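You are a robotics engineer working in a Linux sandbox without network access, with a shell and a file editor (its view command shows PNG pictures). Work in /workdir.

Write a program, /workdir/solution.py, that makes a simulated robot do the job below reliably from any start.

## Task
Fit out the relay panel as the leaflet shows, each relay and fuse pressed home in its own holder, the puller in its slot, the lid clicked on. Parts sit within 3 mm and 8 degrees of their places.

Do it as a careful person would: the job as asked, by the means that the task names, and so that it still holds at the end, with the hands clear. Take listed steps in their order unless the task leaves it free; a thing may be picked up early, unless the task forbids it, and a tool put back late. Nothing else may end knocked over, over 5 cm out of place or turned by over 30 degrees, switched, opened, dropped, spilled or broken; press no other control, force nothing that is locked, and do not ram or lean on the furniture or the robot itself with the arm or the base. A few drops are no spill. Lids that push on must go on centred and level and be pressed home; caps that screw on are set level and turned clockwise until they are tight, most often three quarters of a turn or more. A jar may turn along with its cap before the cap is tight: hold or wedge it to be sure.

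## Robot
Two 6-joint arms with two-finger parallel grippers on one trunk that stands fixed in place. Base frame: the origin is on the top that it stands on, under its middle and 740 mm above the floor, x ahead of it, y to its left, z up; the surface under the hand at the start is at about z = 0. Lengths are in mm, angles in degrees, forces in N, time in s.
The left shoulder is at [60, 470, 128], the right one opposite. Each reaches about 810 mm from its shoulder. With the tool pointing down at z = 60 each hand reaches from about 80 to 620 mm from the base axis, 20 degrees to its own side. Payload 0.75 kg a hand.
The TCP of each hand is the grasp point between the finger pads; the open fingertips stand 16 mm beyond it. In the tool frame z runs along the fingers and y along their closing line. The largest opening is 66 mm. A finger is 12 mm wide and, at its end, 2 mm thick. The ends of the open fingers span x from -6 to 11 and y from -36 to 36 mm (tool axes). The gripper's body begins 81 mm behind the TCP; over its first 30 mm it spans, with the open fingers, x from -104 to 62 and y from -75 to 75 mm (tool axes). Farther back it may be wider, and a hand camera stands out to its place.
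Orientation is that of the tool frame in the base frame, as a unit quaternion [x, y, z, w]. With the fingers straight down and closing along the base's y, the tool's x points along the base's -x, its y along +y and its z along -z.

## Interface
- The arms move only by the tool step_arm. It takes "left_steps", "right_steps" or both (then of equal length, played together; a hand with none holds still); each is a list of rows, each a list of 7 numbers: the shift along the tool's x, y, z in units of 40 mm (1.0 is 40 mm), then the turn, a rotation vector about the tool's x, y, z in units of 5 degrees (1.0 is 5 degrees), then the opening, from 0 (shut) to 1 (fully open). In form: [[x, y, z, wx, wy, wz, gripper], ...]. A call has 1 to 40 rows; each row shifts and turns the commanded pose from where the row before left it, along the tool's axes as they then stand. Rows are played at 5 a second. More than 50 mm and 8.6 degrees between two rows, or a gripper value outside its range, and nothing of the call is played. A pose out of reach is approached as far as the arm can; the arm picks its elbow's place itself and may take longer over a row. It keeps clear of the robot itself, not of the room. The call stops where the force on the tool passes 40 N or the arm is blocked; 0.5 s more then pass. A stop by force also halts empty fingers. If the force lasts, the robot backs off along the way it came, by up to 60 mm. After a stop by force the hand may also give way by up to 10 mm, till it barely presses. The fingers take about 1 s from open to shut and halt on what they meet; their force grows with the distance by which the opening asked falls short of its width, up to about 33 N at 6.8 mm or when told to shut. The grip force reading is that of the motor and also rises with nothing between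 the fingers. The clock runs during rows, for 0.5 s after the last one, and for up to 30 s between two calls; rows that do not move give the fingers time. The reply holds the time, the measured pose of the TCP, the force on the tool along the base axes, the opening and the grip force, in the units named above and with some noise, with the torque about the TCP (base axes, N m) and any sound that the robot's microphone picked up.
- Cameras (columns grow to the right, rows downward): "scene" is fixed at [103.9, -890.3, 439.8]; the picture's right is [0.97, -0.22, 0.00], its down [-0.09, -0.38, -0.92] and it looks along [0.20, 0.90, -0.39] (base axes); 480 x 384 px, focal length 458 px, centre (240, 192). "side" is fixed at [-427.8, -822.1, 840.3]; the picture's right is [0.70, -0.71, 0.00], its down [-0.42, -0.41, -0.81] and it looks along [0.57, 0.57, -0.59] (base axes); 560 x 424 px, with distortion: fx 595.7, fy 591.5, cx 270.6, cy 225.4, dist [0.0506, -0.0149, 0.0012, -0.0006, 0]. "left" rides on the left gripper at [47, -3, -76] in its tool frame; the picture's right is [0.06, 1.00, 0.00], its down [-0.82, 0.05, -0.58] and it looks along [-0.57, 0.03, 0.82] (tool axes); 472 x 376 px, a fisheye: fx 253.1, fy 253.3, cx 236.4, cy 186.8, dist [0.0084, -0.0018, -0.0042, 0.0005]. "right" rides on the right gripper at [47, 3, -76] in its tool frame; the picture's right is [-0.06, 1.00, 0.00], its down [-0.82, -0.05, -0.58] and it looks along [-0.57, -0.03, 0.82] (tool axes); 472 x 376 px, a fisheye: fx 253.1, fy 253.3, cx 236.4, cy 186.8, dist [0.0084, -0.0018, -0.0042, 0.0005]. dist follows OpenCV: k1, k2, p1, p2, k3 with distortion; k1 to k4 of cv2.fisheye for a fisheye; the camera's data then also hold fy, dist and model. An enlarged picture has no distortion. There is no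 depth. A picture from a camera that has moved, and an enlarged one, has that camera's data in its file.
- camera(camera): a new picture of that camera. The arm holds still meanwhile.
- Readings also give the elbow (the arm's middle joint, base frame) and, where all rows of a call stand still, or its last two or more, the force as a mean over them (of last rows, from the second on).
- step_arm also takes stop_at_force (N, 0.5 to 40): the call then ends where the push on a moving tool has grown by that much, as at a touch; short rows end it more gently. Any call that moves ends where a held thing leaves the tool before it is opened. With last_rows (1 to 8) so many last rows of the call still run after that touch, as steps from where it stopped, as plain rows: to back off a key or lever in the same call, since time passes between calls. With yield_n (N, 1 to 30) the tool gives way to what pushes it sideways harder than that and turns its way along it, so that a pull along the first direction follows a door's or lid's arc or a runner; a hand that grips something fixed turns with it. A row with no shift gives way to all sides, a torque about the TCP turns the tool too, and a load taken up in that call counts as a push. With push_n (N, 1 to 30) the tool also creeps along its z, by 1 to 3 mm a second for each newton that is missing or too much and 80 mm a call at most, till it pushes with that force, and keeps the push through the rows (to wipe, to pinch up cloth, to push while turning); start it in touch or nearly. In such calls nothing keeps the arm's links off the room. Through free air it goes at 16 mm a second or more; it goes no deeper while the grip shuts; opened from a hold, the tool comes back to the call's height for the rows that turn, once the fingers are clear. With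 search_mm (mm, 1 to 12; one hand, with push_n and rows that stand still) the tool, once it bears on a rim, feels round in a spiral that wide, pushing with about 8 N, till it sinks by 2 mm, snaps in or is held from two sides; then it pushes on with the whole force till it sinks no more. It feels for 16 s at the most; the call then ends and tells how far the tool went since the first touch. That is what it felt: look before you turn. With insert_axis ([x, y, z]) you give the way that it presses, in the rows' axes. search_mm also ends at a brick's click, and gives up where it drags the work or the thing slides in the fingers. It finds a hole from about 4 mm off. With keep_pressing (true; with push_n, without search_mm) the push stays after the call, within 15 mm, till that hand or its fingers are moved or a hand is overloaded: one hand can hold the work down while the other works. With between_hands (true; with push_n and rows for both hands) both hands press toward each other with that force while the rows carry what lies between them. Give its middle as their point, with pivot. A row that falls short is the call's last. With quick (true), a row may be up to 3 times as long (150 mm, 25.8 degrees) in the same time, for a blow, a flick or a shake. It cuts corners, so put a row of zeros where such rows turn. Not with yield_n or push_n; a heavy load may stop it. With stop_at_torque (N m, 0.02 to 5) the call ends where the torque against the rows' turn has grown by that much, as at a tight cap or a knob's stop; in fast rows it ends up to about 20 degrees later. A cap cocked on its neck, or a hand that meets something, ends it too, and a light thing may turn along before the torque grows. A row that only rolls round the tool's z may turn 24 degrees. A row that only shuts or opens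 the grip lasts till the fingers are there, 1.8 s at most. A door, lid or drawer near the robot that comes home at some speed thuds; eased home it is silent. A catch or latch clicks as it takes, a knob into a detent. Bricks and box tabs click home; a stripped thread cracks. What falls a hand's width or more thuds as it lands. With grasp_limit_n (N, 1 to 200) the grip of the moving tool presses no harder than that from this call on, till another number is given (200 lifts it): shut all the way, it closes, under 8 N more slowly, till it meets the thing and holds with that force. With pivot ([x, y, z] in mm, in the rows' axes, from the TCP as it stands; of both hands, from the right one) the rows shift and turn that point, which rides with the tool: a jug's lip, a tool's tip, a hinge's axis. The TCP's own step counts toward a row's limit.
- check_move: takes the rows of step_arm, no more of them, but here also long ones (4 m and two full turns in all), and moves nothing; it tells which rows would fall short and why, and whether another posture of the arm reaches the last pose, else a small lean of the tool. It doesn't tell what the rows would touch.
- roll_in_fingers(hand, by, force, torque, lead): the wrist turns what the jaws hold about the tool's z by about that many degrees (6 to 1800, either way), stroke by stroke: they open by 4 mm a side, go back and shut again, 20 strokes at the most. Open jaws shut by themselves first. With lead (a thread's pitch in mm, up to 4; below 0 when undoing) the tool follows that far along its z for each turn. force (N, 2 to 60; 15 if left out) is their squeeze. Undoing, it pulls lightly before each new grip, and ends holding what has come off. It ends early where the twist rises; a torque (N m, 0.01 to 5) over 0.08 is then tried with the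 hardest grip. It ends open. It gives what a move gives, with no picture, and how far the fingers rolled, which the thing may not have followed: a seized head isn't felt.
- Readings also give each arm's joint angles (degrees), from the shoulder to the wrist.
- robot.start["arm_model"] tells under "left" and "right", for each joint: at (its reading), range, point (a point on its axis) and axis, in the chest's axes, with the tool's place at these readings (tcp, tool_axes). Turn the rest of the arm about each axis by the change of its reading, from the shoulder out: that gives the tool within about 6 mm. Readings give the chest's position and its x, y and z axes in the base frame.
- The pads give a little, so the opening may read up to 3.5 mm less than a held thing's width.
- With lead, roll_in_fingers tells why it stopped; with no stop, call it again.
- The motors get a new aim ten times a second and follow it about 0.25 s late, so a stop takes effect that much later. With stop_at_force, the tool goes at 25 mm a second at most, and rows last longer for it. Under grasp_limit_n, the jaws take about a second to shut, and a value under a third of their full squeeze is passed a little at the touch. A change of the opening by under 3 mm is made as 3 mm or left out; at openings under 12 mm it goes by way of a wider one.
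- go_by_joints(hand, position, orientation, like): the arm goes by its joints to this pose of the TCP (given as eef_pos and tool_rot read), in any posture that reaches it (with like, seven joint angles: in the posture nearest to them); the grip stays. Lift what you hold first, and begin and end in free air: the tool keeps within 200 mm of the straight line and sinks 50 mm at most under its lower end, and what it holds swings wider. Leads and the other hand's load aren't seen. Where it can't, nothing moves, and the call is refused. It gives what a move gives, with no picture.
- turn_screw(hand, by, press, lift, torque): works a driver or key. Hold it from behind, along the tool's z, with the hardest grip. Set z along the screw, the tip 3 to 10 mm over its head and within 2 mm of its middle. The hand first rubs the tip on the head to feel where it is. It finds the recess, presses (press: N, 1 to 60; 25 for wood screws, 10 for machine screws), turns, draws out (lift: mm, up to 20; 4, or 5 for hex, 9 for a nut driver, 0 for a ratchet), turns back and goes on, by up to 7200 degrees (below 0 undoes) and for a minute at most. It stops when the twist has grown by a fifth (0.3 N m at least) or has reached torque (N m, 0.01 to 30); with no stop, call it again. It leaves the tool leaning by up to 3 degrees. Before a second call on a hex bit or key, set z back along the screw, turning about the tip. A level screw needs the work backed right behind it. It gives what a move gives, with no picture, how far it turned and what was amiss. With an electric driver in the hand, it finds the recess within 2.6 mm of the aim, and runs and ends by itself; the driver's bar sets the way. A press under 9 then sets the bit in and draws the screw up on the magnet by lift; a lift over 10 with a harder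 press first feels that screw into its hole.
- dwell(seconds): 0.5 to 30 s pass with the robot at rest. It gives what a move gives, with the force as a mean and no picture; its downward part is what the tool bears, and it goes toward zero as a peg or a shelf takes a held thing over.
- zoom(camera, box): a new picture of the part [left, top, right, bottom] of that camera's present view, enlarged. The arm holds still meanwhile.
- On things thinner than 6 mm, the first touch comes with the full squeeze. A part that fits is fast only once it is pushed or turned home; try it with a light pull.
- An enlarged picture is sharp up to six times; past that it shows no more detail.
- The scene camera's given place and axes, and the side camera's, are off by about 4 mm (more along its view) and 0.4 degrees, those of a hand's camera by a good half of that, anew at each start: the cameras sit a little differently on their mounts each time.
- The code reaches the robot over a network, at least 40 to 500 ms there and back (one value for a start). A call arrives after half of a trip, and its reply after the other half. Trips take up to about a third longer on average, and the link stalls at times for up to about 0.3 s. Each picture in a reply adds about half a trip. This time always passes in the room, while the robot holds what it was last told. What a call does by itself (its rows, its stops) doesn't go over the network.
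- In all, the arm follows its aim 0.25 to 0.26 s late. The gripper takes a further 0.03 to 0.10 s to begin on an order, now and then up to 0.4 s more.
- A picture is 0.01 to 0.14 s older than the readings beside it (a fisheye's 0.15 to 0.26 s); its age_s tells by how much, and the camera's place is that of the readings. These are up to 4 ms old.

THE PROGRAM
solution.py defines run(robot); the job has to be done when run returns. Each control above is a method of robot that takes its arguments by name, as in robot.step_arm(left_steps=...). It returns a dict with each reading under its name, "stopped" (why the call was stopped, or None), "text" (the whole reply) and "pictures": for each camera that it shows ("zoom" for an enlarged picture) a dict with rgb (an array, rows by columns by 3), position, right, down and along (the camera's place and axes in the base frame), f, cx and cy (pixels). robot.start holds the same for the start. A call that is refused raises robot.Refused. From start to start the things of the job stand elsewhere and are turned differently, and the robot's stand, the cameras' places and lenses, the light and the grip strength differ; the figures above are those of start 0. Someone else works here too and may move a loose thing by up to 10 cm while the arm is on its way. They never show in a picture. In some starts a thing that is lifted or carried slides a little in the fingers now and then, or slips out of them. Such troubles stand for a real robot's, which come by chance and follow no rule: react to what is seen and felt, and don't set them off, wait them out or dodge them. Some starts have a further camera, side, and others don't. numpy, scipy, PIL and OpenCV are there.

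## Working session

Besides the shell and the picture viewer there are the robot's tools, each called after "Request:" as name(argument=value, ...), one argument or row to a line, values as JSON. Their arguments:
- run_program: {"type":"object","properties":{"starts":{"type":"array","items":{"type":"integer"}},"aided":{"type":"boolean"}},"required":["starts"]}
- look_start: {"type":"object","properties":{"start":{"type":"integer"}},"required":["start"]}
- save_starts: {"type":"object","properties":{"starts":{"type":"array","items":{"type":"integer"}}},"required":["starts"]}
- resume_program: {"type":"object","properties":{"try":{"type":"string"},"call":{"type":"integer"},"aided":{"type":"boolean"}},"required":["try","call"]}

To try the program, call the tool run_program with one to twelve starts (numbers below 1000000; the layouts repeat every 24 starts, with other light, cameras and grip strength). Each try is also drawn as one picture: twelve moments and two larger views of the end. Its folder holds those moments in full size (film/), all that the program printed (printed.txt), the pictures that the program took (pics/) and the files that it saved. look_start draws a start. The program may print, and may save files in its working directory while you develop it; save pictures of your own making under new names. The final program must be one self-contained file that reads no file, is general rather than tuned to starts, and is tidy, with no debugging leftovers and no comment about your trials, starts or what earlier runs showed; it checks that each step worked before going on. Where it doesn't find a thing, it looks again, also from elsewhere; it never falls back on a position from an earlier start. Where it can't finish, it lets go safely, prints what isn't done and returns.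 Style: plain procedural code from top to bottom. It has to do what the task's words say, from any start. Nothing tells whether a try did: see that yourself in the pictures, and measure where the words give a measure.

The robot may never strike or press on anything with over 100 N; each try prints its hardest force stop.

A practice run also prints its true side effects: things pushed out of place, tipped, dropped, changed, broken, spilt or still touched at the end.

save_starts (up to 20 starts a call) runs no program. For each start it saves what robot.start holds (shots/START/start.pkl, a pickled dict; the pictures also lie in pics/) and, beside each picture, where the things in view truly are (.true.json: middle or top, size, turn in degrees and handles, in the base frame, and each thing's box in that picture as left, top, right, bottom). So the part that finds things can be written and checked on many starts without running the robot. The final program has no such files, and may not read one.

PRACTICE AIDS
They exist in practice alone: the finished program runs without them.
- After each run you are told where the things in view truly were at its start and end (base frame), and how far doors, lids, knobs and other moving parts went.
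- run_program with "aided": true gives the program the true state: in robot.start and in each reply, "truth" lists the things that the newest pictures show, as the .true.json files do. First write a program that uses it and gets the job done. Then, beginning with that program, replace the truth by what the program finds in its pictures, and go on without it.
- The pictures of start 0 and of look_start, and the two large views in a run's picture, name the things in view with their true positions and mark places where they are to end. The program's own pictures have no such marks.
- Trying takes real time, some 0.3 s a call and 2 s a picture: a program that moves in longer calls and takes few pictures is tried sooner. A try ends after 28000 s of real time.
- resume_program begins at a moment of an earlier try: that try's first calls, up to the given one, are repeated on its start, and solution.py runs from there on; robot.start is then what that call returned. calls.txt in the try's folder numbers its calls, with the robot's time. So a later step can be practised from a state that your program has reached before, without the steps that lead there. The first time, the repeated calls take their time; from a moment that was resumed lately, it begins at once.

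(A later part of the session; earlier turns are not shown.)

View /workdir/runs/002_start1/pics/000_scene.png

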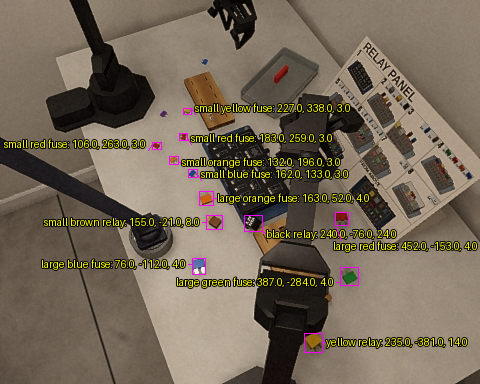

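```bash
cd /workdir; cat > solution.py <<'EOF'
import numpy as np
def run(robot):
    print(robot.start['text'])
    print(robot.start.get('truth'))
    r=robot.zoom(camera='scene', box=[320,70,480,300]); print(r['text']); print({k:v for k,v in r['pictures']['zoom'].items() if k!='rgb'}, r['pictures']['zoom']['rgb'].shape)
    r=robot.zoom(camera='right', box=[90,170,400,376]); print(r['text']); print({k:v for k,v in r['pictures']['zoom'].items() if k!='rgb'}, r['pictures']['zoom']['rgb'].shape)
    r=robot.zoom(camera='right', box=[120,190,240,280]); print(r['text'])
    r=robot.zoom(camera='right', box=[200,0,440,140]); print(r['text'])
    r=robot.zoom(camera='right', box=[10,0,230,140]); print(r['text'])
    r=robot.zoom(camera='left', box=[270,0,472,120]); print(r['text'])
    r=robot.zoom(camera='side', box=[160,190,320,300]); print(r['text'])
    r=robot.zoom(camera='side', box=[300,80,480,280]); print(r['text'])
    r=robot.zoom(camera='scene', box=[240,130,340,200]); print(r['text'])
EOF
python3 - <<'EOF'
import json,glob,pickle
for s in range(20):
    d=json.load(open(f'/workdir/shots/{s}/pics/000_scene.true.json'))
    st=pickle.load(open(f'/workdir/shots/{s}/start.pkl','rb'))
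    print(s, list(st['pictures']), [ (c,p['rgb'].shape, round(p['f'])) for c,p in st['pictures'].items()], st['pictures']['scene']['position'], st['arm_model']['left']['point'][1], st['arm_model']['right']['point'][1], st['chest position'])
    for t in d['things']:
        print('    ',t['name'],t['centre'],t['size'],t['yaw'],t['tilt'],t['foot_top_z'], {k:v for k,v in t.items() if k not in ('name','centre','size','yaw','tilt','foot_top_z','box')})
EOF
```

```text
0 ['scene', 'right', 'left', 'side'] [('scene', (384, 480, 3), 458), ('right', (376, 472, 3), 253), ('left', (376, 472, 3), 253), ('side', (424, 560, 3), 596)] [ 103.9 -890.3  439.8] [60.0, 470.0, 0.0] [60.0, -470.0, 0.0] [-0.0, 0.1, 128.0]
     fuse puller [253.0, 169.0, 22.0] [12.0, 8.0, 36.0] -90.0 0 [4.0, 40.0] {}
     black relay [113.0, -308.0, 14.0] [28.0, 28.0, 35.0] 94.0 90 [0.0, 28.0] {}
     yellow relay [329.0, -166.0, 20.0] [28.0, 28.0, 35.0] -77.0 90 [6.0, 34.0] {}
     grey relay [150.0, 24.0, 14.0] [28.0, 28.0, 35.0] 129.0 90 [0.0, 28.0] {}
     small brown relay [443.0, -183.0, 8.0] [23.0, 16.0, 35.0] -4.0 90 [0.0, 16.0] {}
     small blue relay [378.0, -448.0, 8.0] [23.0, 16.0, 35.0] -29.0 90 [0.0, 16.0] {}
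     large blue fuse [412.0, -346.0, 4.0] [29.0, 9.0, 34.0] -99.0 90 [0.0, 9.0] {}
     large orange fuse [163.0, -374.0, 4.0] [29.0, 9.0, 34.0] -78.0 90 [0.0, 9.0] {}
     large red fuse [375.0, -227.0, 4.0] [29.0, 9.0, 34.0] 143.0 90 [0.0, 9.0] {}
     large green fuse [399.0, -100.0, 4.0] [29.0, 9.0, 34.0] -52.0 90 [0.0, 9.0] {}
     small orange fuse [279.0, 383.0, 3.0] [19.0, 5.0, 19.0] -108.0 90 [0.0, 5.0] {}
     small red fuse [122.0, 339.0, 3.0] [19.0, 5.0, 19.0] -132.0 90 [0.0, 5.0] {}
     small blue fuse [420.0, 13.0, 3.0] [19.0, 5.0, 19.0] 62.0 90 [0.0, 5.0] {}
     small yellow fuse [107.0, 131.0, 3.0] [19.0, 5.0, 19.0] 59.0 90 [0.0, 5.0] {}
     small red fuse [172.0, -122.0, 3.0] [19.0, 5.0, 19.0] -139.0 90 [0.0, 5.0] {}
     small green fuse [454.0, -97.0, 3.0] [19.0, 5.0, 19.0] 70.0 90 [0.0, 5.0] {}
1 ['scene', 'right', 'left', 'side'] [('scene', (384, 480, 3), 410), ('right', (376, 472, 3), 253), ('left', (376, 472, 3), 253), ('side', (424, 560, 3), 485)] [  25.1 -427.   953.6] [60.0, 470.0, 0.0] [60.0, -470.0, 0.0] [-0.1, -0.1, 128.0]
     fuse puller [277.0, 267.0, 22.0] [12.0, 8.0, 36.0] -91.0 0 [4.0, 40.0] {}
     black relay [240.0, -76.0, 24.0] [28.0, 28.0, 35.0] -146.0 34 [-1.0, 49.0] {}
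     yellow relay [235.0, -381.0, 14.0] [28.0, 28.0, 35.0] -82.0 90 [0.0, 28.0] {}
     grey relay [360.0, -115.0, 14.0] [28.0, 28.0, 35.0] 22.0 90 [0.0, 28.0] {}
     small brown relay [155.0, -21.0, 8.0] [23.0, 16.0, 35.0] 31.0 90 [0.0, 16.0] {}
     small blue relay [456.0, 10.0, 8.0] [23.0, 16.0, 35.0] 142.0 90 [0.0, 16.0] {}
     large blue fuse [76.0, -112.0, 4.0] [29.0, 9.0, 34.0] 168.0 90 [0.0, 9.0] {}
     large orange fuse [163.0, 52.0, 4.0] [29.0, 9.0, 34.0] -4.0 90 [0.0, 9.0] {}
     large red fuse [452.0, -153.0, 4.0] [29.0, 9.0, 34.0] 159.0 90 [0.0, 9.0] {}
     large green fuse [387.0, -284.0, 4.0] [29.0, 9.0, 34.0] 2.0 90 [0.0, 9.0] {}
     small orange fuse [132.0, 196.0, 3.0] [19.0, 5.0, 19.0] -172.0 90 [0.0, 5.0] {}
     small red fuse [106.0, 263.0, 3.0] [19.0, 5.0, 19.0] -56.0 90 [0.0, 5.0] {}
     small blue fuse [162.0, 133.0, 3.0] [19.0, 5.0, 19.0] -150.0 90 [0.0, 5.0] {}
     small yellow fuse [227.0, 338.0, 3.0] [19.0, 5.0, 19.0] 142.0 90 [0.0, 5.0] {}
     small red fuse [183.0, 259.0, 3.0] [19.0, 5.0, 19.0] 59.0 90 [0.0, 5.0] {}
     small green fuse [395.0, 12.0, 3.0] [19.0, 5.0, 19.0] -174.0 90 [0.0, 5.0] {}
2 ['scene', 'right', 'left', 'side'] [('scene', (384, 480, 3), 390), ('right', (376, 472, 3), 253), ('left', (376, 472, 3), 253), ('side', (424, 560, 3), 507)] [-218.6  497.4  841.1] [60.0, 470.0, 0.0] [60.0, -470.0, 0.0] [-0.1, -0.0, 128.1]
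     fuse puller [289.0, 183.0, 22.0] [12.0, 8.0, 36.0] -85.0 0 [4.0, 40.0] {}
     black relay [168.0, -22.0, 14.0] [28.0, 28.0, 35.0] -121.0 90 [0.0, 28.0] {}
     yellow relay [188.0, -365.0, 14.0] [28.0, 28.0, 35.0] -138.0 90 [0.0, 28.0] {}
     grey relay [382.0, -272.0, 14.0] [28.0, 28.0, 35.0] -55.0 90 [0.0, 28.0] {}
     small brown relay [135.0, -234.0, 8.0] [23.0, 16.0, 35.0] 21.0 90 [0.0, 16.0] {}
     small blue relay [438.0, -356.0, 8.0] [23.0, 16.0, 35.0] 98.0 90 [0.0, 16.0] {}
     large blue fuse [427.0, -55.0, 4.0] [29.0, 9.0, 34.0] -132.0 90 [0.0, 9.0] {}
     large orange fuse [260.0, -167.0, 10.0] [29.0, 9.0, 34.0] 7.0 90 [6.0, 15.0] {}
     large red fuse [104.0, -149.0, 4.0] [29.0, 9.0, 34.0] -119.0 90 [0.0, 9.0] {}
     large green fuse [163.0, -175.0, 4.0] [29.0, 9.0, 34.0] 148.0 90 [0.0, 9.0] {}
     small orange fuse [180.0, 379.0, 3.0] [19.0, 5.0, 19.0] 5.0 90 [0.0, 5.0] {}
     small red fuse [468.0, 151.0, 3.0] [19.0, 5.0, 19.0] -173.0 90 [0.0, 5.0] {}
     small blue fuse [167.0, 238.0, 3.0] [19.0, 5.0, 19.0] 77.0 90 [0.0, 5.0] {}
     small yellow fuse [463.0, 14.0, 3.0] [19.0, 5.0, 19.0] -93.0 90 [0.0, 5.0] {}
     small red fuse [444.0, 57.0, 3.0] [19.0, 5.0, 19.0] -62.0 90 [0.0, 5.0] {}
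     small green fuse [136.0, 88.0, 3.0] [19.0, 5.0, 19.0] -170.0 90 [0.0, 5.0] {}
3 ['scene', 'right', 'left', 'side'] [('scene', (384, 480, 3), 416), ('right', (376, 472, 3), 253), ('left', (376, 472, 3), 253), ('side', (424, 560, 3), 469)] [ 479.2  -45.4 1151.1] [60.0, 470.0, 0.0] [60.0, -470.0, 0.0] [-0.1, 0.0, 128.2]
     fuse puller [288.0, 249.0, 22.0] [12.0, 8.0, 36.0] -83.0 0 [4.0, 40.0] {}
     black relay [438.0, -85.0, 14.0] [28.0, 28.0, 35.0] 7.0 90 [0.0, 28.0] {}
     yellow relay [404.0, -244.0, 14.0] [28.0, 28.0, 35.0] -152.0 90 [0.0, 28.0] {}
     grey relay [122.0, -255.0, 14.0] [28.0, 28.0, 35.0] -12.0 90 [0.0, 28.0] {}
     small brown relay [463.0, -212.0, 8.0] [23.0, 16.0, 35.0] -73.0 90 [0.0, 16.0] {}
     small blue relay [139.0, -330.0, 8.0] [23.0, 16.0, 35.0] -116.0 90 [0.0, 16.0] {}
     large blue fuse [368.0, -118.0, 4.0] [29.0, 9.0, 34.0] 131.0 90 [0.0, 9.0] {}
     large orange fuse [175.0, 20.0, 4.0] [29.0, 9.0, 34.0] 81.0 90 [0.0, 9.0] {}
     large red fuse [149.0, -134.0, 4.0] [29.0, 9.0, 34.0] 146.0 90 [0.0, 9.0] {}
     large green fuse [335.0, -321.0, 4.0] [29.0, 9.0, 34.0] -11.0 90 [0.0, 9.0] {}
     small orange fuse [34.0, 236.0, 3.0] [19.0, 5.0, 19.0] 103.0 90 [0.0, 5.0] {}
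     small red fuse [443.0, 112.0, 3.0] [19.0, 5.0, 19.0] -32.0 90 [0.0, 5.0] {}
     small blue fuse [107.0, 163.0, 3.0] [19.0, 5.0, 19.0] -80.0 90 [0.0, 5.0] {}
     small yellow fuse [100.0, 239.0, 3.0] [19.0, 5.0, 19.0] 119.0 90 [0.0, 5.0] {}
     small red fuse [161.0, 130.0, 3.0] [19.0, 5.0, 19.0] 94.0 90 [0.0, 5.0] {}
     small green fuse [446.0, 51.0, 3.0] [19.0, 5.0, 19.0] -82.0 90 [0.0, 5.0] {}
4 ['scene', 'right', 'left', 'side'] [('scene', (384, 480, 3), 428), ('right', (376, 472, 3), 253), ('left', (376, 472, 3), 253), ('side', (424, 560, 3), 495)] [-125.9 -665.4  822.4] [60.0, 470.0, 0.0] [60.0, -470.0, 0.0] [0.0, 0.2, 128.0]
     fuse puller [248.0, 170.0, 22.0] [12.0, 8.0, 36.0] -90.0 0 [4.0, 40.0] {}
     black relay [411.0, -185.0, 14.0] [28.0, 28.0, 35.0] -20.0 90 [0.0, 28.0] {}
     yellow relay [362.0, -402.0, 14.0] [28.0, 28.0, 35.0] 92.0 90 [0.0, 28.0] {}
     grey relay [168.0, 21.0, 14.0] [28.0, 28.0, 35.0] -138.0 90 [0.0, 28.0] {}
     small brown relay [121.0, -231.0, 8.0] [23.0, 16.0, 35.0] 35.0 90 [0.0, 16.0] {}
     small blue relay [184.0, -39.0, 8.0] [23.0, 16.0, 35.0] -85.0 90 [0.0, 16.0] {}
     large blue fuse [176.0, -338.0, 4.0] [29.0, 9.0, 34.0] 75.0 90 [0.0, 9.0] {}
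     large orange fuse [415.0, -254.0, 4.0] [29.0, 9.0, 34.0] 2.0 90 [0.0, 9.0] {}
     large red fuse [198.0, -460.0, 4.0] [29.0, 9.0, 34.0] 55.0 90 [0.0, 9.0] {}
     large green fuse [394.0, -129.0, 4.0] [29.0, 9.0, 34.0] -24.0 90 [0.0, 9.0] {}
     small orange fuse [304.0, 394.0, 3.0] [19.0, 5.0, 19.0] -41.0 90 [0.0, 5.0] {}
     small red fuse [72.0, 169.0, 3.0] [19.0, 5.0, 19.0] 9.0 90 [0.0, 5.0] {}
     small blue fuse [352.0, 157.0, 3.0] [19.0, 5.0, 19.0] -133.0 90 [0.0, 5.0] {}
     small yellow fuse [98.0, 236.0, 3.0] [19.0, 5.0, 19.0] -10.0 90 [0.0, 5.0] {}
     small red fuse [336.0, 284.0, 3.0] [19.0, 5.0, 19.0] -94.0 90 [0.0, 5.0] {}
     small green fuse [391.0, 84.0, 3.0] [19.0, 5.0, 19.0] 126.0 90 [0.0, 5.0] {}
5 ['scene', 'right', 'left', 'side'] [('scene', (384, 480, 3), 528), ('right', (376, 472, 3), 253), ('left', (376, 472, 3), 253), ('side', (424, 560, 3), 457)] [-181.5 -814.4 1154.8] [60.0, 470.0, 0.0] [60.0, -470.0, 0.0] [0.0, 0.1, 128.1]
     fuse puller [273.0, 195.0, 22.0] [12.0, 8.0, 36.0] -93.0 0 [4.0, 40.0] {}
     black relay [162.0, -142.0, 14.0] [28.0, 28.0, 35.0] 169.0 90 [0.0, 28.0] {}
     yellow relay [433.0, -366.0, 14.0] [28.0, 28.0, 35.0] -120.0 90 [0.0, 28.0] {}
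     grey relay [444.0, -424.0, 14.0] [28.0, 28.0, 35.0] -159.0 90 [0.0, 28.0] {}
     small brown relay [61.0, -267.0, 8.0] [23.0, 16.0, 35.0] -157.0 90 [0.0, 16.0] {}
     small blue relay [371.0, -421.0, 8.0] [23.0, 16.0, 35.0] 43.0 90 [0.0, 16.0] {}
     large blue fuse [367.0, -336.0, 4.0] [29.0, 9.0, 34.0] -156.0 90 [0.0, 9.0] {}
     large orange fuse [154.0, -344.0, 4.0] [29.0, 9.0, 34.0] 91.0 90 [0.0, 9.0] {}
     large red fuse [379.0, -252.0, 4.0] [29.0, 9.0, 34.0] -167.0 90 [0.0, 9.0] {}
     large green fuse [434.0, -237.0, 4.0] [29.0, 9.0, 34.0] -139.0 90 [0.0, 9.0] {}
     small orange fuse [192.0, 286.0, 3.0] [19.0, 5.0, 19.0] -128.0 90 [0.0, 5.0] {}
     small red fuse [106.0, 78.0, 3.0] [19.0, 5.0, 19.0] -41.0 90 [0.0, 5.0] {}
     small blue fuse [251.0, 122.0, 6.0] [19.0, 5.0, 19.0] -142.0 96 [0.0, 12.0] {}
     small yellow fuse [154.0, 214.0, 3.0] [19.0, 5.0, 19.0] -77.0 90 [0.0, 5.0] {}
     small red fuse [410.0, 31.0, 3.0] [19.0, 5.0, 19.0] -130.0 90 [0.0, 5.0] {}
     small green fuse [427.0, 81.0, 3.0] [19.0, 5.0, 19.0] -175.0 90 [0.0, 5.0] {}
6 ['scene', 'right', 'left', 'side'] [('scene', (384, 480, 3), 429), ('right', (376, 472, 3), 253), ('left', (376, 472, 3), 253), ('side', (424, 560, 3), 530)] [ -23.6 -511.4  938.2] [60.0, 470.0, 0.0] [60.0, -470.0, 0.0] [-0.0, 0.1, 128.0]
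     fuse puller [253.0, 269.0, 22.0] [12.0, 8.0, 36.0] -90.0 0 [4.0, 40.0] {}
     black relay [410.0, -87.0, 14.0] [28.0, 28.0, 35.0] -24.0 90 [0.0, 28.0] {}
     yellow relay [442.0, -232.0, 14.0] [28.0, 28.0, 35.0] -86.0 90 [0.0, 28.0] {}
     grey relay [361.0, -144.0, 14.0] [28.0, 28.0, 35.0] 113.0 90 [0.0, 28.0] {}
     small brown relay [414.0, -174.0, 8.0] [23.0, 16.0, 35.0] 99.0 90 [0.0, 16.0] {}
     small blue relay [94.0, 46.0, 8.0] [23.0, 16.0, 35.0] -69.0 90 [0.0, 16.0] {}
     large blue fuse [409.0, -321.0, 4.0] [29.0, 9.0, 34.0] 23.0 90 [0.0, 9.0] {}
     large orange fuse [420.0, 62.0, 4.0] [29.0, 9.0, 34.0] 82.0 90 [0.0, 9.0] {}
     large red fuse [388.0, -429.0, 4.0] [29.0, 9.0, 34.0] 140.0 90 [0.0, 9.0] {}
     large green fuse [123.0, 129.0, 4.0] [29.0, 9.0, 34.0] -53.0 90 [0.0, 9.0] {}
     small orange fuse [181.0, 89.0, 3.0] [19.0, 5.0, 19.0] 28.0 90 [0.0, 5.0] {}
     small red fuse [215.0, 138.0, 5.0] [19.0, 5.0, 19.0] -89.0 106 [0.0, 10.0] {}
     small blue fuse [200.0, 233.0, 3.0] [19.0, 5.0, 19.0] 108.0 90 [0.0, 5.0] {}
     small yellow fuse [56.0, 150.0, 3.0] [19.0, 5.0, 19.0] 155.0 90 [0.0, 5.0] {}
     small red fuse [416.0, 119.0, 3.0] [19.0, 5.0, 19.0] -159.0 90 [0.0, 5.0] {}
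     small green fuse [462.0, 271.0, 3.0] [19.0, 5.0, 19.0] -156.0 90 [0.0, 5.0] {}
7 ['scene', 'right', 'left', 'side'] [('scene', (384, 480, 3), 421), ('right', (376, 472, 3), 253), ('left', (376, 472, 3), 253), ('side', (424, 560, 3), 596)] [-162.9  477.8  913.1] [60.0, 470.0, 0.0] [60.0, -470.0, 0.0] [0.1, -0.2, 128.0]
     fuse puller [229.0, 89.0, 22.0] [12.0, 8.0, 36.0] -89.0 0 [4.0, 40.0] {}
     black relay [203.0, -8.0, 14.0] [28.0, 28.0, 35.0] 134.0 90 [0.0, 28.0] {}
     yellow relay [395.0, -465.0, 14.0] [28.0, 28.0, 35.0] 96.0 90 [0.0, 28.0] {}
     grey relay [433.0, -141.0, 14.0] [28.0, 28.0, 35.0] -1.0 90 [0.0, 28.0] {}
     small brown relay [62.0, -311.0, 8.0] [23.0, 16.0, 35.0] 72.0 90 [0.0, 16.0] {}
     small blue relay [142.0, -284.0, 8.0] [23.0, 16.0, 35.0] -84.0 90 [0.0, 16.0] {}
     large blue fuse [299.0, -218.0, 10.0] [29.0, 9.0, 34.0] -152.0 90 [6.0, 15.0] {}
     large orange fuse [100.0, -208.0, 4.0] [29.0, 9.0, 34.0] -148.0 90 [0.0, 9.0] {}
     large red fuse [166.0, -213.0, 4.0] [29.0, 9.0, 34.0] 22.0 90 [0.0, 9.0] {}
     large green fuse [200.0, -311.0, 4.0] [29.0, 9.0, 34.0] -116.0 90 [0.0, 9.0] {}
     small orange fuse [369.0, 73.0, 3.0] [19.0, 5.0, 19.0] -110.0 90 [0.0, 5.0] {}
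     small red fuse [125.0, -20.0, 3.0] [19.0, 5.0, 19.0] 141.0 90 [0.0, 5.0] {}
     small blue fuse [177.0, 240.0, 3.0] [19.0, 5.0, 19.0] 92.0 90 [0.0, 5.0] {}
     small yellow fuse [294.0, 367.0, 3.0] [19.0, 5.0, 19.0] 51.0 90 [0.0, 5.0] {}
     small red fuse [76.0, -4.0, 3.0] [19.0, 5.0, 19.0] -165.0 90 [0.0, 5.0] {}
     small green fuse [434.0, -47.0, 3.0] [19.0, 5.0, 19.0] -119.0 90 [0.0, 5.0] {}
8 ['scene', 'right', 'left', 'side'] [('scene', (384, 480, 3), 449), ('right', (376, 472, 3), 253), ('left', (376, 472, 3), 253), ('side', (424, 560, 3), 484)] [ 377.1 -798.3  626.8] [60.0, 470.0, 0.0] [60.0, -470.0, 0.0] [-0.1, -0.1, 128.0]
     fuse puller [253.0, 169.0, 22.0] [12.0, 8.0, 36.0] -90.0 0 [4.0, 40.0] {}
     black relay [74.0, -306.0, 14.0] [28.0, 28.0, 35.0] 169.0 90 [0.0, 28.0] {}
     yellow relay [174.0, -169.0, 14.0] [28.0, 28.0, 35.0] 123.0 90 [0.0, 28.0] {}
     grey relay [443.0, -98.0, 14.0] [28.0, 28.0, 35.0] 110.0 90 [0.0, 28.0] {}
     small brown relay [118.0, -74.0, 8.0] [23.0, 16.0, 35.0] 97.0 90 [0.0, 16.0] {}
     small blue relay [62.0, -217.0, 8.0] [23.0, 16.0, 35.0] -19.0 90 [0.0, 16.0] {}
     large blue fuse [211.0, -414.0, 4.0] [29.0, 9.0, 34.0] 92.0 90 [0.0, 9.0] {}
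     large orange fuse [439.0, 9.0, 4.0] [29.0, 9.0, 34.0] -80.0 90 [0.0, 9.0] {}
     large red fuse [414.0, -278.0, 4.0] [29.0, 9.0, 34.0] 147.0 90 [0.0, 9.0] {}
     large green fuse [357.0, -337.0, 4.0] [29.0, 9.0, 34.0] -24.0 90 [0.0, 9.0] {}
     small orange fuse [165.0, 163.0, 3.0] [19.0, 5.0, 19.0] 86.0 90 [0.0, 5.0] {}
     small red fuse [457.0, 65.0, 3.0] [19.0, 5.0, 19.0] 127.0 90 [0.0, 5.0] {}
     small blue fuse [379.0, -112.0, 6.0] [19.0, 5.0, 19.0] 13.0 90 [0.0, 11.0] {}
     small yellow fuse [331.0, 412.0, 3.0] [19.0, 5.0, 19.0] 86.0 90 [0.0, 5.0] {}
     small red fuse [178.0, 427.0, 3.0] [19.0, 5.0, 19.0] -79.0 90 [0.0, 5.0] {}
     small green fuse [78.0, 194.0, 3.0] [19.0, 5.0, 19.0] -168.0 90 [0.0, 5.0] {}
9 ['scene', 'right', 'left', 'side'] [('scene', (384, 480, 3), 458), ('right', (376, 472, 3), 253), ('left', (376, 472, 3), 253), ('side', (424, 560, 3), 506)] [ 110.6  151.  1141.3] [60.0, 470.0, 0.0] [60.0, -470.0, 0.0] [0.2, -0.1, 128.0]
     fuse puller [253.0, 278.0, 22.0] [12.0, 8.0, 36.0] -96.0 0 [4.0, 40.0] {}
     black relay [412.0, 139.0, 14.0] [28.0, 28.0, 35.0] -109.0 90 [0.0, 28.0] {}
     yellow relay [136.0, -229.0, 14.0] [28.0, 28.0, 35.0] -164.0 90 [0.0, 28.0] {}
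     grey relay [415.0, -42.0, 14.0] [28.0, 28.0, 35.0] -138.0 90 [0.0, 28.0] {}
     small brown relay [429.0, -249.0, 8.0] [23.0, 16.0, 35.0] -57.0 90 [0.0, 16.0] {}
     small blue relay [343.0, -80.0, 13.0] [23.0, 16.0, 35.0] -28.0 103 [0.0, 25.0] {}
     large blue fuse [517.0, -268.0, 4.0] [29.0, 9.0, 34.0] 51.0 90 [0.0, 9.0] {}
     large orange fuse [166.0, -56.0, 4.0] [29.0, 9.0, 34.0] 67.0 90 [0.0, 9.0] {}
     large red fuse [225.0, -72.0, 13.0] [29.0, 9.0, 34.0] -155.0 102 [0.0, 25.0] {}
< truncated lines 164-177 >
....0, 16.0, 35.0] 162.0 90 [0.0, 16.0] {}
     large blue fuse [178.0, -218.0, 4.0] [29.0, 9.0, 34.0] -92.0 90 [0.0, 9.0] {}
     large orange fuse [391.0, -24.0, 4.0] [29.0, 9.0, 34.0] 94.0 90 [0.0, 9.0] {}
     large red fuse [150.0, 10.0, 4.0] [29.0, 9.0, 34.0] -138.0 90 [0.0, 9.0] {}
     large green fuse [189.0, -358.0, 4.0] [29.0, 9.0, 34.0] 92.0 90 [0.0, 9.0] {}
     small orange fuse [252.0, 390.0, 3.0] [19.0, 5.0, 19.0] 30.0 90 [0.0, 5.0] {}
     small blue fuse [173.0, 178.0, 3.0] [19.0, 5.0, 19.0] 171.0 90 [0.0, 5.0] {}
     small yellow fuse [401.0, 140.0, 3.0] [19.0, 5.0, 19.0] -13.0 90 [0.0, 5.0] {}
     small red fuse [199.0, 10.0, 3.0] [19.0, 5.0, 19.0] 177.0 90 [0.0, 5.0] {}
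     small green fuse [359.0, 363.0, 3.0] [19.0, 5.0, 19.0] 172.0 90 [0.0, 5.0] {}
     small white fuse [166.0, 285.0, 3.0] [19.0, 5.0, 19.0] -175.0 90 [0.0, 5.0] {}
11 ['scene', 'right', 'left', 'side'] [('scene', (384, 480, 3), 432), ('right', (376, 472, 3), 253), ('left', (376, 472, 3), 253), ('side', (424, 560, 3), 535)] [-281.4  324.8  882.4] [60.0, 470.0, 0.0] [60.0, -470.0, 0.0] [-0.1, -0.1, 128.1]
     fuse puller [253.0, 169.0, 22.0] [12.0, 8.0, 36.0] -90.0 0 [4.0, 40.0] {}
     black relay [381.0, -495.0, 14.0] [28.0, 28.0, 35.0] 7.0 90 [0.0, 28.0] {}
     yellow relay [393.0, -407.0, 14.0] [28.0, 28.0, 35.0] -65.0 90 [0.0, 28.0] {}
     grey relay [412.0, -166.0, 14.0] [28.0, 28.0, 35.0] -84.0 90 [0.0, 28.0] {}
     small brown relay [465.0, -438.0, 8.0] [23.0, 16.0, 35.0] -114.0 90 [0.0, 16.0] {}
     small blue relay [173.0, -113.0, 8.0] [23.0, 16.0, 35.0] -68.0 90 [0.0, 16.0] {}
     large blue fuse [163.0, -197.0, 4.0] [29.0, 9.0, 34.0] -53.0 90 [0.0, 9.0] {}
     large orange fuse [169.0, -322.0, 4.0] [29.0, 9.0, 34.0] -167.0 90 [0.0, 9.0] {}
     large red fuse [393.0, -242.0, 4.0] [29.0, 9.0, 34.0] 2.0 90 [0.0, 9.0] {}
     large green fuse [188.0, -405.0, 4.0] [29.0, 9.0, 34.0] -170.0 90 [0.0, 9.0] {}
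     small orange fuse [426.0, -31.0, 3.0] [19.0, 5.0, 19.0] -3.0 90 [0.0, 5.0] {}
     small red fuse [181.0, 46.0, 3.0] [19.0, 5.0, 19.0] 58.0 90 [0.0, 5.0] {}
     small blue fuse [109.0, 279.0, 3.0] [19.0, 5.0, 19.0] -70.0 90 [0.0, 5.0] {}
     small yellow fuse [389.0, 23.0, 3.0] [19.0, 5.0, 19.0] 97.0 90 [0.0, 5.0] {}
     small red fuse [95.0, 120.0, 3.0] [19.0, 5.0, 19.0] -80.0 90 [0.0, 5.0] {}
     small green fuse [251.0, 109.0, 9.0] [19.0, 5.0, 19.0] -73.0 90 [6.0, 11.0] {}
12 ['scene', 'right', 'left', 'side'] [('scene', (384, 480, 3), 468), ('right', (376, 472, 3), 253), ('left', (376, 472, 3), 253), ('side', (424, 560, 3), 596)] [-152.1 -561.2  805.9] [60.0, 470.0, 0.0] [60.0, -470.0, 0.0] [-0.1, 0.1, 128.1]
     fuse puller [253.0, 269.0, 22.0] [12.0, 8.0, 36.0] -90.0 0 [4.0, 40.0] {}
     black relay [410.0, -2.0, 14.0] [28.0, 28.0, 35.0] 111.0 90 [0.0, 28.0] {}
     yellow relay [408.0, -296.0, 14.0] [28.0, 28.0, 35.0] 85.0 90 [0.0, 28.0] {}
     grey relay [355.0, -376.0, 14.0] [28.0, 28.0, 35.0] 52.0 90 [0.0, 28.0] {}
     small brown relay [394.0, -232.0, 8.0] [23.0, 16.0, 35.0] 143.0 90 [0.0, 16.0] {}
     small blue relay [96.0, -275.0, 8.0] [23.0, 16.0, 35.0] 169.0 90 [0.0, 16.0] {}
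     large blue fuse [95.0, -39.0, 4.0] [29.0, 9.0, 34.0] 162.0 90 [0.0, 9.0] {}
     large orange fuse [138.0, 91.0, 4.0] [29.0, 9.0, 34.0] -166.0 90 [0.0, 9.0] {}
     large red fuse [376.0, -152.0, 4.0] [29.0, 9.0, 34.0] -12.0 90 [0.0, 9.0] {}
     large green fuse [100.0, -201.0, 4.0] [29.0, 9.0, 34.0] -61.0 90 [0.0, 9.0] {}
     small orange fuse [457.0, 234.0, 3.0] [19.0, 5.0, 19.0] 55.0 90 [0.0, 5.0] {}
     small red fuse [101.0, 274.0, 3.0] [19.0, 5.0, 19.0] -69.0 90 [0.0, 5.0] {}
     small blue fuse [142.0, 331.0, 3.0] [19.0, 5.0, 19.0] 146.0 90 [0.0, 5.0] {}
     small yellow fuse [367.0, 520.0, 3.0] [19.0, 5.0, 19.0] -115.0 90 [0.0, 5.0] {}
     small red fuse [59.0, 204.0, 3.0] [19.0, 5.0, 19.0] -14.0 90 [0.0, 5.0] {}
     small green fuse [191.0, 368.0, 3.0] [19.0, 5.0, 19.0] 74.0 90 [0.0, 5.0] {}
13 ['scene', 'right', 'left', 'side'] [('scene', (384, 480, 3), 418), ('right', (376, 472, 3), 253), ('left', (376, 472, 3), 253), ('side', (424, 560, 3), 596)] [-106.1 -549.5  790.7] [60.0, 470.0, 0.0] [60.0, -470.0, 0.0] [0.1, 0.1, 128.0]
     fuse puller [265.0, 263.0, 22.0] [12.0, 8.0, 36.0] -89.0 0 [4.0, 40.0] {}
     black relay [341.0, -361.0, 14.0] [28.0, 28.0, 35.0] -41.0 90 [0.0, 28.0] {}
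     yellow relay [363.0, -137.0, 14.0] [28.0, 28.0, 35.0] -167.0 90 [0.0, 28.0] {}
     grey relay [154.0, -377.0, 14.0] [28.0, 28.0, 35.0] -159.0 90 [0.0, 28.0] {}
     small brown relay [379.0, -302.0, 8.0] [23.0, 16.0, 35.0] -112.0 90 [0.0, 16.0] {}
     small blue relay [94.0, -180.0, 8.0] [23.0, 16.0, 35.0] 136.0 90 [0.0, 16.0] {}
     large blue fuse [128.0, -19.0, 4.0] [29.0, 9.0, 34.0] -81.0 90 [0.0, 9.0] {}
     large orange fuse [104.0, -240.0, 4.0] [29.0, 9.0, 34.0] 88.0 90 [0.0, 9.0] {}
     large red fuse [254.0, -73.0, 11.0] [29.0, 9.0, 34.0] 113.0 92 [6.0, 16.0] {}
     large green fuse [403.0, -256.0, 4.0] [29.0, 9.0, 34.0] 90.0 90 [0.0, 9.0] {}
     small orange fuse [162.0, 296.0, 3.0] [19.0, 5.0, 19.0] -88.0 90 [0.0, 5.0] {}
     small red fuse [207.0, 2.0, 3.0] [19.0, 5.0, 19.0] 169.0 90 [0.0, 5.0] {}
     small blue fuse [422.0, 113.0, 3.0] [19.0, 5.0, 19.0] -15.0 90 [0.0, 5.0] {}
     small yellow fuse [171.0, 136.0, 3.0] [19.0, 5.0, 19.0] 5.0 90 [0.0, 5.0] {}
     small red fuse [530.0, 174.0, 3.0] [19.0, 5.0, 19.0] -155.0 90 [0.0, 5.0] {}
     small green fuse [261.0, 519.0, 3.0] [19.0, 5.0, 19.0] -8.0 90 [0.0, 5.0] {}
14 ['scene', 'right', 'left', 'side'] [('scene', (384, 480, 3), 475), ('right', (376, 472, 3), 253), ('left', (376, 472, 3), 253), ('side', (424, 560, 3), 530)] [-338.6  420.4  753.4] [60.0, 470.0, 0.0] [60.0, -470.0, 0.0] [-0.2, -0.0, 128.1]
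     fuse puller [253.0, 169.0, 22.0] [12.0, 8.0, 36.0] -90.0 0 [4.0, 40.0] {}
     black relay [358.0, -379.0, 14.0] [28.0, 28.0, 35.0] 0.0 90 [0.0, 28.0] {}
     yellow relay [240.0, -497.0, 14.0] [28.0, 28.0, 35.0] 161.0 90 [0.0, 28.0] {}
     grey relay [399.0, -318.0, 14.0] [28.0, 28.0, 35.0] 80.0 90 [0.0, 28.0] {}
     small brown relay [426.0, -260.0, 8.0] [23.0, 16.0, 35.0] -63.0 90 [0.0, 16.0] {}
     small blue relay [105.0, -158.0, 8.0] [23.0, 16.0, 35.0] -65.0 90 [0.0, 16.0] {}
     large blue fuse [381.0, -450.0, 4.0] [29.0, 9.0, 34.0] -63.0 90 [0.0, 9.0] {}
     large orange fuse [405.0, -47.0, 4.0] [29.0, 9.0, 34.0] 13.0 90 [0.0, 9.0] {}
     large red fuse [413.0, -172.0, 4.0] [29.0, 9.0, 34.0] -116.0 90 [0.0, 9.0] {}
     large green fuse [137.0, -51.0, 4.0] [29.0, 9.0, 34.0] -159.0 90 [0.0, 9.0] {}
     small orange fuse [378.0, 302.0, 3.0] [19.0, 5.0, 19.0] -21.0 90 [0.0, 5.0] {}
     small red fuse [102.0, 300.0, 3.0] [19.0, 5.0, 19.0] 162.0 90 [0.0, 5.0] {}
     small blue fuse [180.0, 176.0, 3.0] [19.0, 5.0, 19.0] 75.0 90 [0.0, 5.0] {}
     small yellow fuse [61.0, 231.0, 3.0] [19.0, 5.0, 19.0] -17.0 90 [0.0, 5.0] {}
     small red fuse [177.0, -121.0, 3.0] [19.0, 5.0, 19.0] -66.0 90 [0.0, 5.0] {}
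     small green fuse [429.0, 37.0, 3.0] [19.0, 5.0, 19.0] -156.0 90 [0.0, 5.0] {}
15 ['scene', 'right', 'left', 'side'] [('scene', (384, 480, 3), 528), ('right', (376, 472, 3), 253), ('left', (376, 472, 3), 253), ('side', (424, 560, 3), 596)] [  358.5 -1159.3   850.3] [60.0, 470.0, 0.0] [60.0, -470.0, 0.0] [0.2, 0.2, 128.0]
     fuse puller [123.0, 134.0, 22.0] [12.0, 8.0, 36.0] -121.0 0 [4.0, 40.0] {}
     black relay [102.0, -114.0, 14.0] [28.0, 28.0, 35.0] 20.0 90 [0.0, 28.0] {}
     yellow relay [457.0, -181.0, 14.0] [28.0, 28.0, 35.0] 69.0 90 [0.0, 28.0] {}
     grey relay [458.0, -2.0, 14.0] [28.0, 28.0, 35.0] 161.0 90 [0.0, 28.0] {}
     small brown relay [314.0, -490.0, 8.0] [23.0, 16.0, 35.0] 131.0 90 [0.0, 16.0] {}
     small blue relay [418.0, -447.0, 8.0] [23.0, 16.0, 35.0] 44.0 90 [0.0, 16.0] {}
     large blue fuse [190.0, -287.0, 4.0] [29.0, 9.0, 34.0] -116.0 90 [0.0, 9.0] {}
     large orange fuse [370.0, -388.0, 4.0] [29.0, 9.0, 34.0] -137.0 90 [0.0, 9.0] {}
     large red fuse [357.0, -217.0, 4.0] [29.0, 9.0, 34.0] 102.0 90 [0.0, 9.0] {}
     large green fuse [406.0, -310.0, 4.0] [29.0, 9.0, 34.0] 124.0 90 [0.0, 9.0] {}
     small orange fuse [630.0, 115.0, 3.0] [19.0, 5.0, 19.0] -166.0 90 [0.0, 5.0] {}
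     small red fuse [312.0, 362.0, 3.0] [19.0, 5.0, 19.0] 45.0 90 [0.0, 5.0] {}
     small blue fuse [346.0, -173.0, 10.0] [19.0, 5.0, 19.0] 109.0 71 [2.0, 18.0] {}
     small yellow fuse [381.0, -29.0, 5.0] [19.0, 5.0, 19.0] -168.0 85 [-1.0, 11.0] {}
     small red fuse [168.0, -26.0, 3.0] [19.0, 5.0, 19.0] -70.0 90 [0.0, 5.0] {}
     small green fuse [180.0, -144.0, 3.0] [19.0, 5.0, 19.0] 11.0 90 [0.0, 5.0] {}
16 ['scene', 'right', 'left', 'side'] [('scene', (384, 480, 3), 450), ('right', (376, 472, 3), 253), ('left', (376, 472, 3), 253), ('side', (424, 560, 3), 475)] [-278.6 -499.9  768.5] [60.0, 470.0, 0.0] [60.0, -470.0, 0.0] [0.1, 0.1, 128.0]
     fuse puller [241.0, 262.0, 22.0] [12.0, 8.0, 36.0] -94.0 0 [4.0, 40.0] {}
     black relay [335.0, -390.0, 14.0] [28.0, 28.0, 35.0] -97.0 90 [0.0, 28.0] {}
     yellow relay [381.0, 51.0, 15.0] [28.0, 28.0, 35.0] -2.0 94 [0.0, 30.0] {}
     grey relay [421.0, -286.0, 14.0] [28.0, 28.0, 35.0] 118.0 90 [0.0, 28.0] {}
     small brown relay [173.0, -338.0, 8.0] [23.0, 16.0, 35.0] 86.0 90 [0.0, 16.0] {}
     small blue relay [381.0, -227.0, 8.0] [23.0, 16.0, 35.0] 170.0 90 [0.0, 16.0] {}
     large blue fuse [346.0, -307.0, 4.0] [29.0, 9.0, 34.0] -56.0 90 [0.0, 9.0] {}
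     large orange fuse [395.0, -131.0, 4.0] [29.0, 9.0, 34.0] 170.0 90 [0.0, 9.0] {}
     large red fuse [122.0, -87.0, 4.0] [29.0, 9.0, 34.0] 105.0 90 [0.0, 9.0] {}
     large green fuse [166.0, 41.0, 4.0] [29.0, 9.0, 34.0] -6.0 90 [0.0, 9.0] {}
     small orange fuse [448.0, 64.0, 3.0] [19.0, 5.0, 19.0] 91.0 90 [0.0, 5.0] {}
     small red fuse [211.0, 136.0, 5.0] [19.0, 5.0, 19.0] -50.0 105 [0.0, 10.0] {}
     small blue fuse [455.0, 165.0, 3.0] [19.0, 5.0, 19.0] -70.0 90 [0.0, 5.0] {}
     small yellow fuse [164.0, 323.0, 3.0] [19.0, 5.0, 19.0] -102.0 90 [0.0, 5.0] {}
     small red fuse [214.0, 79.0, 5.0] [19.0, 5.0, 19.0] -109.0 106 [0.0, 10.0] {}
     small green fuse [109.0, 81.0, 3.0] [19.0, 5.0, 19.0] -54.0 90 [0.0, 5.0] {}
17 ['scene', 'right', 'left', 'side'] [('scene', (384, 480, 3), 528), ('right', (376, 472, 3), 253), ('left', (376, 472, 3), 253), ('side', (424, 560, 3), 523)] [-174.8 -603.8 1278.1] [60.0, 470.0, 0.0] [60.0, -470.0, 0.0] [-0.0, -0.1, 128.1]
     fuse puller [203.0, 219.0, 22.0] [12.0, 8.0, 36.0] -90.0 0 [4.0, 40.0] {}
     black relay [308.0, -285.0, 14.0] [28.0, 28.0, 35.0] -166.0 90 [0.0, 28.0] {}
     yellow relay [360.0, -231.0, 14.0] [28.0, 28.0, 35.0] 23.0 90 [0.0, 28.0] {}
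     grey relay [371.0, 14.0, 14.0] [28.0, 28.0, 35.0] -85.0 90 [0.0, 28.0] {}
     small brown relay [142.0, -133.0, 8.0] [23.0, 16.0, 35.0] -88.0 90 [0.0, 16.0] {}
     small blue relay [371.0, -102.0, 8.0] [23.0, 16.0, 35.0] -88.0 90 [0.0, 16.0] {}
     large blue fuse [377.0, -397.0, 4.0] [29.0, 9.0, 34.0] -57.0 90 [0.0, 9.0] {}
     large orange fuse [54.0, -197.0, 4.0] [29.0, 9.0, 34.0] 106.0 90 [0.0, 9.0] {}
     large red fuse [161.0, -255.0, 4.0] [29.0, 9.0, 34.0] 170.0 90 [0.0, 9.0] {}
     large green fuse [257.0, -116.0, 10.0] [29.0, 9.0, 34.0] -43.0 90 [6.0, 15.0] {}
     small orange fuse [-8.0, 105.0, 3.0] [19.0, 5.0, 19.0] 56.0 90 [0.0, 5.0] {}
     small red fuse [212.0, 162.0, 9.0] [19.0, 5.0, 19.0] -143.0 90 [6.0, 11.0] {}
     small blue fuse [350.0, 335.0, 3.0] [19.0, 5.0, 19.0] 99.0 90 [0.0, 5.0] {}
     small yellow fuse [41.0, 171.0, 3.0] [19.0, 5.0, 19.0] 91.0 90 [0.0, 5.0] {}
     small red fuse [14.0, 276.0, 3.0] [19.0, 5.0, 19.0] -86.0 90 [0.0, 5.0] {}
     small green fuse [114.0, 20.0, 3.0] [19.0, 5.0, 19.0] -179.0 90 [0.0, 5.0] {}
18 ['scene', 'right', 'left', 'side'] [('scene', (384, 480, 3), 440), ('right', (376, 472, 3), 253), ('left', (376, 472, 3), 253), ('side', (424, 560, 3), 596)] [ 563.5 -825.8  658. ] [60.0, 470.0, 0.0] [60.0, -470.0, 0.0] [-0.1, 0.0, 128.0]
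     fuse puller [251.0, 160.0, 22.0] [12.0, 8.0, 36.0] -90.0 0 [4.0, 40.0] {}
     black relay [423.0, -175.0, 14.0] [28.0, 28.0, 35.0] -116.0 90 [0.0, 28.0] {}
     yellow relay [31.0, -168.0, 14.0] [28.0, 28.0, 35.0] -37.0 90 [0.0, 28.0] {}
     grey relay [453.0, -69.0, 14.0] [28.0, 28.0, 35.0] -127.0 90 [0.0, 28.0] {}
     small brown relay [264.0, -449.0, 8.0] [23.0, 16.0, 35.0] -128.0 90 [0.0, 16.0] {}
     small blue relay [248.0, -509.0, 8.0] [23.0, 16.0, 35.0] 2.0 90 [0.0, 16.0] {}
     large blue fuse [311.0, -168.0, 10.0] [29.0, 9.0, 34.0] 35.0 90 [6.0, 15.0] {}
     large orange fuse [361.0, -291.0, 4.0] [29.0, 9.0, 34.0] 34.0 90 [0.0, 9.0] {}
     large red fuse [376.0, -442.0, 4.0] [29.0, 9.0, 34.0] -3.0 90 [0.0, 9.0] {}
     large green fuse [205.0, -352.0, 4.0] [29.0, 9.0, 34.0] 167.0 90 [0.0, 9.0] {}
     small orange fuse [439.0, -13.0, 3.0] [19.0, 5.0, 19.0] 160.0 90 [0.0, 5.0] {}
     small red fuse [163.0, -35.0, 3.0] [19.0, 5.0, 19.0] 33.0 90 [0.0, 5.0] {}
     small blue fuse [401.0, -122.0, 3.0] [19.0, 5.0, 19.0] -153.0 90 [0.0, 5.0] {}
     small yellow fuse [64.0, 224.0, 3.0] [19.0, 5.0, 19.0] -72.0 90 [0.0, 5.0] {}
     small red fuse [331.0, 295.0, 3.0] [19.0, 5.0, 19.0] -56.0 90 [0.0, 5.0] {}
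     small green fuse [198.0, 258.0, 3.0] [19.0, 5.0, 19.0] 28.0 90 [0.0, 5.0] {}
19 ['scene', 'right', 'left', 'side'] [('scene', (384, 480, 3), 467), ('right', (376, 472, 3), 253), ('left', (376, 472, 3), 253), ('side', (424, 560, 3), 596)] [-380.3  586.6  685.2] [60.0, 470.0, 0.0] [60.0, -470.0, 0.0] [0.1, -0.1, 128.1]
     fuse puller [253.0, 269.0, 22.0] [12.0, 8.0, 36.0] -90.0 0 [4.0, 40.0] {}
     black relay [417.0, -33.0, 14.0] [28.0, 28.0, 35.0] 23.0 90 [0.0, 28.0] {}
     yellow relay [402.0, -256.0, 14.0] [28.0, 28.0, 35.0] -126.0 90 [0.0, 28.0] {}
     grey relay [201.0, 120.0, 17.0] [28.0, 28.0, 35.0] -180.0 84 [-1.0, 34.0] {}
     small brown relay [359.0, -183.0, 8.0] [23.0, 16.0, 35.0] -47.0 90 [0.0, 16.0] {}
     small blue relay [164.0, -125.0, 8.0] [23.0, 16.0, 35.0] -84.0 90 [0.0, 16.0] {}
     large blue fuse [150.0, -325.0, 4.0] [29.0, 9.0, 34.0] -156.0 90 [0.0, 9.0] {}
     large orange fuse [383.0, -125.0, 4.0] [29.0, 9.0, 34.0] 165.0 90 [0.0, 9.0] {}
     large red fuse [321.0, -391.0, 4.0] [29.0, 9.0, 34.0] -3.0 90 [0.0, 9.0] {}
     large green fuse [95.0, -152.0, 4.0] [29.0, 9.0, 34.0] 16.0 90 [0.0, 9.0] {}
     small orange fuse [124.0, 181.0, 3.0] [19.0, 5.0, 19.0] -87.0 90 [0.0, 5.0] {}
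     small red fuse [192.0, 329.0, 3.0] [19.0, 5.0, 19.0] 84.0 90 [0.0, 5.0] {}
     small blue fuse [385.0, 249.0, 3.0] [19.0, 5.0, 19.0] 140.0 90 [0.0, 5.0] {}
     small yellow fuse [431.0, 199.0, 3.0] [19.0, 5.0, 19.0] 101.0 90 [0.0, 5.0] {}
     small red fuse [111.0, 315.0, 3.0] [19.0, 5.0, 19.0] -167.0 90 [0.0, 5.0] {}
     small green fuse [432.0, 153.0, 3.0] [19.0, 5.0, 19.0] 18.0 90 [0.0, 5.0] {}
```

Request:
run_program(
  starts=[0],
  aided=true,
)

```text
start 0: the program ran to its end; ended at 1 s after 9 calls; force stops 0; side effects: none; picture: runs/003_start0/film.png
truly, at the start (base frame, mm): fuse puller middle [253.0, 169.0, 22.0], turned -90.0 degrees; black relay middle [113.0, -308.0, 14.0], turned 94.0 degrees; yellow relay middle [329.0, -166.0, 20.0], turned -77.0 degrees; grey relay middle [150.0, 24.0, 14.0], turned 129.0 degrees; small brown relay middle [443.0, -183.0, 8.0], turned -4.0 degrees; small blue relay middle [378.0, -448.0, 8.0], turned -29.0 degrees; large blue fuse middle [412.0, -346.0, 4.0], turned -99.0 degrees; large orange fuse middle [163.0, -374.0, 4.0], turned -78.0 degrees; large red fuse middle [375.0, -227.0, 4.0], turned 143.0 degrees; large green fuse middle [399.0, -100.0, 4.0], turned -52.0 degrees; small orange fuse middle [279.0, 383.0, 3.0], turned -108.0 degrees; small red fuse middle [122.0, 339.0, 3.0], turned -132.0 degrees; small blue fuse middle [420.0, 13.0, 3.0], turned 62.0 degrees; small yellow fuse middle [107.0, 131.0, 3.0], turned 59.0 degrees; small red fuse middle [172.0, -122.0, 3.0], turned -139.0 degrees; small green fuse middle [454.0, -97.0, 3.0], turned 70.0 degrees
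truly, at the end (base frame, mm): fuse puller middle [253.0, 169.0, 22.0], turned -90.0 degrees; black relay middle [113.0, -308.0, 14.0], turned 94.0 degrees; yellow relay middle [329.0, -166.0, 20.0], turned -77.0 degrees; grey relay middle [150.0, 24.0, 14.0], turned 129.0 degrees; small brown relay middle [443.0, -183.0, 8.0], turned -4.0 degrees; small blue relay middle [378.0, -448.0, 8.0], turned -29.0 degrees; large blue fuse middle [412.0, -346.0, 4.0], turned -99.0 degrees; large orange fuse middle [163.0, -374.0, 4.0], turned -78.0 degrees; large red fuse middle [375.0, -227.0, 4.0], turned 143.0 degrees; large green fuse middle [399.0, -100.0, 4.0], turned -52.0 degrees; small orange fuse middle [279.0, 383.0, 3.0], turned -108.0 degrees; small red fuse middle [122.0, 339.0, 3.0], turned -132.0 degrees; small blue fuse middle [420.0, 13.0, 3.0], turned 62.0 degrees; small yellow fuse middle [107.0, 131.0, 3.0], turned 59.0 degrees; small red fuse middle [172.0, -122.0, 3.0], turned -139.0 degrees; small green fuse middle [454.0, -97.0, 3.0], turned 70.0 degrees
w': -4.0, 'tilt': 90, 'foot_top_z': [0.0, 16.0]}, {'name': 'small blue relay', 'centre': [378.0, -448.0, 8.0], 'size': [23.0, 16.0, 35.0], 'yaw': -29.0, 'tilt': 90, 'foot_top_z': [0.0, 16.0]}, {'name': 'large blue fuse', 'centre': [412.0, -346.0, 4.0], 'size': [29.0, 9.0, 34.0], 'yaw': -99.0, 'tilt': 90, 'foot_top_z': [0.0, 9.0]}, {'name': 'large orange fuse', 'centre': [163.0, -374.0, 4.0], 'size': [29.0, 9.0, 34.0], 'yaw': -78.0, 'tilt': 90, 'foot_top_z': [0.0, 9.0]}, {'name': 'large red fuse', 'centre': [375.0, -227.0, 4.0], 'size': [29.0, 9.0, 34.0], 'yaw': 143.0, 'tilt': 90, 'foot_top_z': [0.0, 9.0]}, {'name': 'large green fuse', 'centre': [399.0, -100.0, 4.0], 'size': [29.0, 9.0, 34.0], 'yaw':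 -52.0, 'tilt': 90, 'foot_top_z': [0.0, 9.0]}, {'name': 'small orange fuse', 'centre': [279.0, 383.0, 3.0], 'size': [19.0, 5.0, 19.0], 'yaw': -108.0, 'tilt': 90, 'foot_top_z': [0.0, 5.0]}, {'name': 'small red fuse', 'centre': [122.0, 339.0, 3.0], 'size': [19.0, 5.0, 19.0], 'yaw': -132.0, 'tilt': 90, 'foot_top_z': [0.0, 5.0]}, {'name': 'small blue fuse', 'centre': [420.0, 13.0, 3.0], 'size': [19.0, 5.0, 19.0], 'yaw': 62.0, 'tilt': 90, 'foot_top_z': [0.0, 5.0]}, {'name': 'small yellow fuse', 'centre': [107.0, 131.0, 3.0], 'size': [19.0, 5.0, 19.0], 'yaw': 59.0, 'tilt': 90, 'foot_top_z': [0.0, 5.0]}, {'name': 'small red fuse', 'centre': [172.0, -122.0, 3.0], 'size': [19.0, 5.0, 19.0], 'yaw': -139.0, 'tilt': 90, 'foot_top_z': [0.0, 5.0]}, {'name': 'small green fuse', 'centre': [454.0, -97.0, 3.0], 'size': [19.0, 5.0, 19.0], 'yaw': 70.0, 'tilt': 90, 'foot_top_z': [0.0, 5.0]}]
1.67 times; it has an f, cx and cy of its own
{'position': array([ 103.9, -890.3,  439.8]), 'right': array([ 0.975 , -0.2222,  0.    ]), 'down': array([-0.0874, -0.3834, -0.9195]), 'along': array([ 0.2043,  0.8965, -0.3932]), 'f': 765.2, 'cx': 79.3, 'cy': 203.7, 'age_s': 0.056} (384, 480, 3)
1.02 times; it has an f, cx and cy of its own
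{'position': array([ 271.6, -147.1,  298.2]), 'right': array([ 0.0525,  0.9985, -0.0179]), 'down': array([ 0.8241, -0.0332,  0.5654]), 'along': array([ 0.5639, -0.0444, -0.8246]), 'f': 258.4, 'cx': 217.1, 'cy': 98.6, 'age_s': 0.217} (472, 472, 3)
3.49 times; it has an f, cx and cy of its own
1.17 times; it has an f, cx and cy of its own
0.88 times; it has an f, cx and cy of its own
0.93 times; it has an f, cx and cy of its own
3.51 times; it has an f, cx and cy of its own
2.09 times; it has an f, cx and cy of its own
4.80 times; it has an f, cx and cy of its own
```

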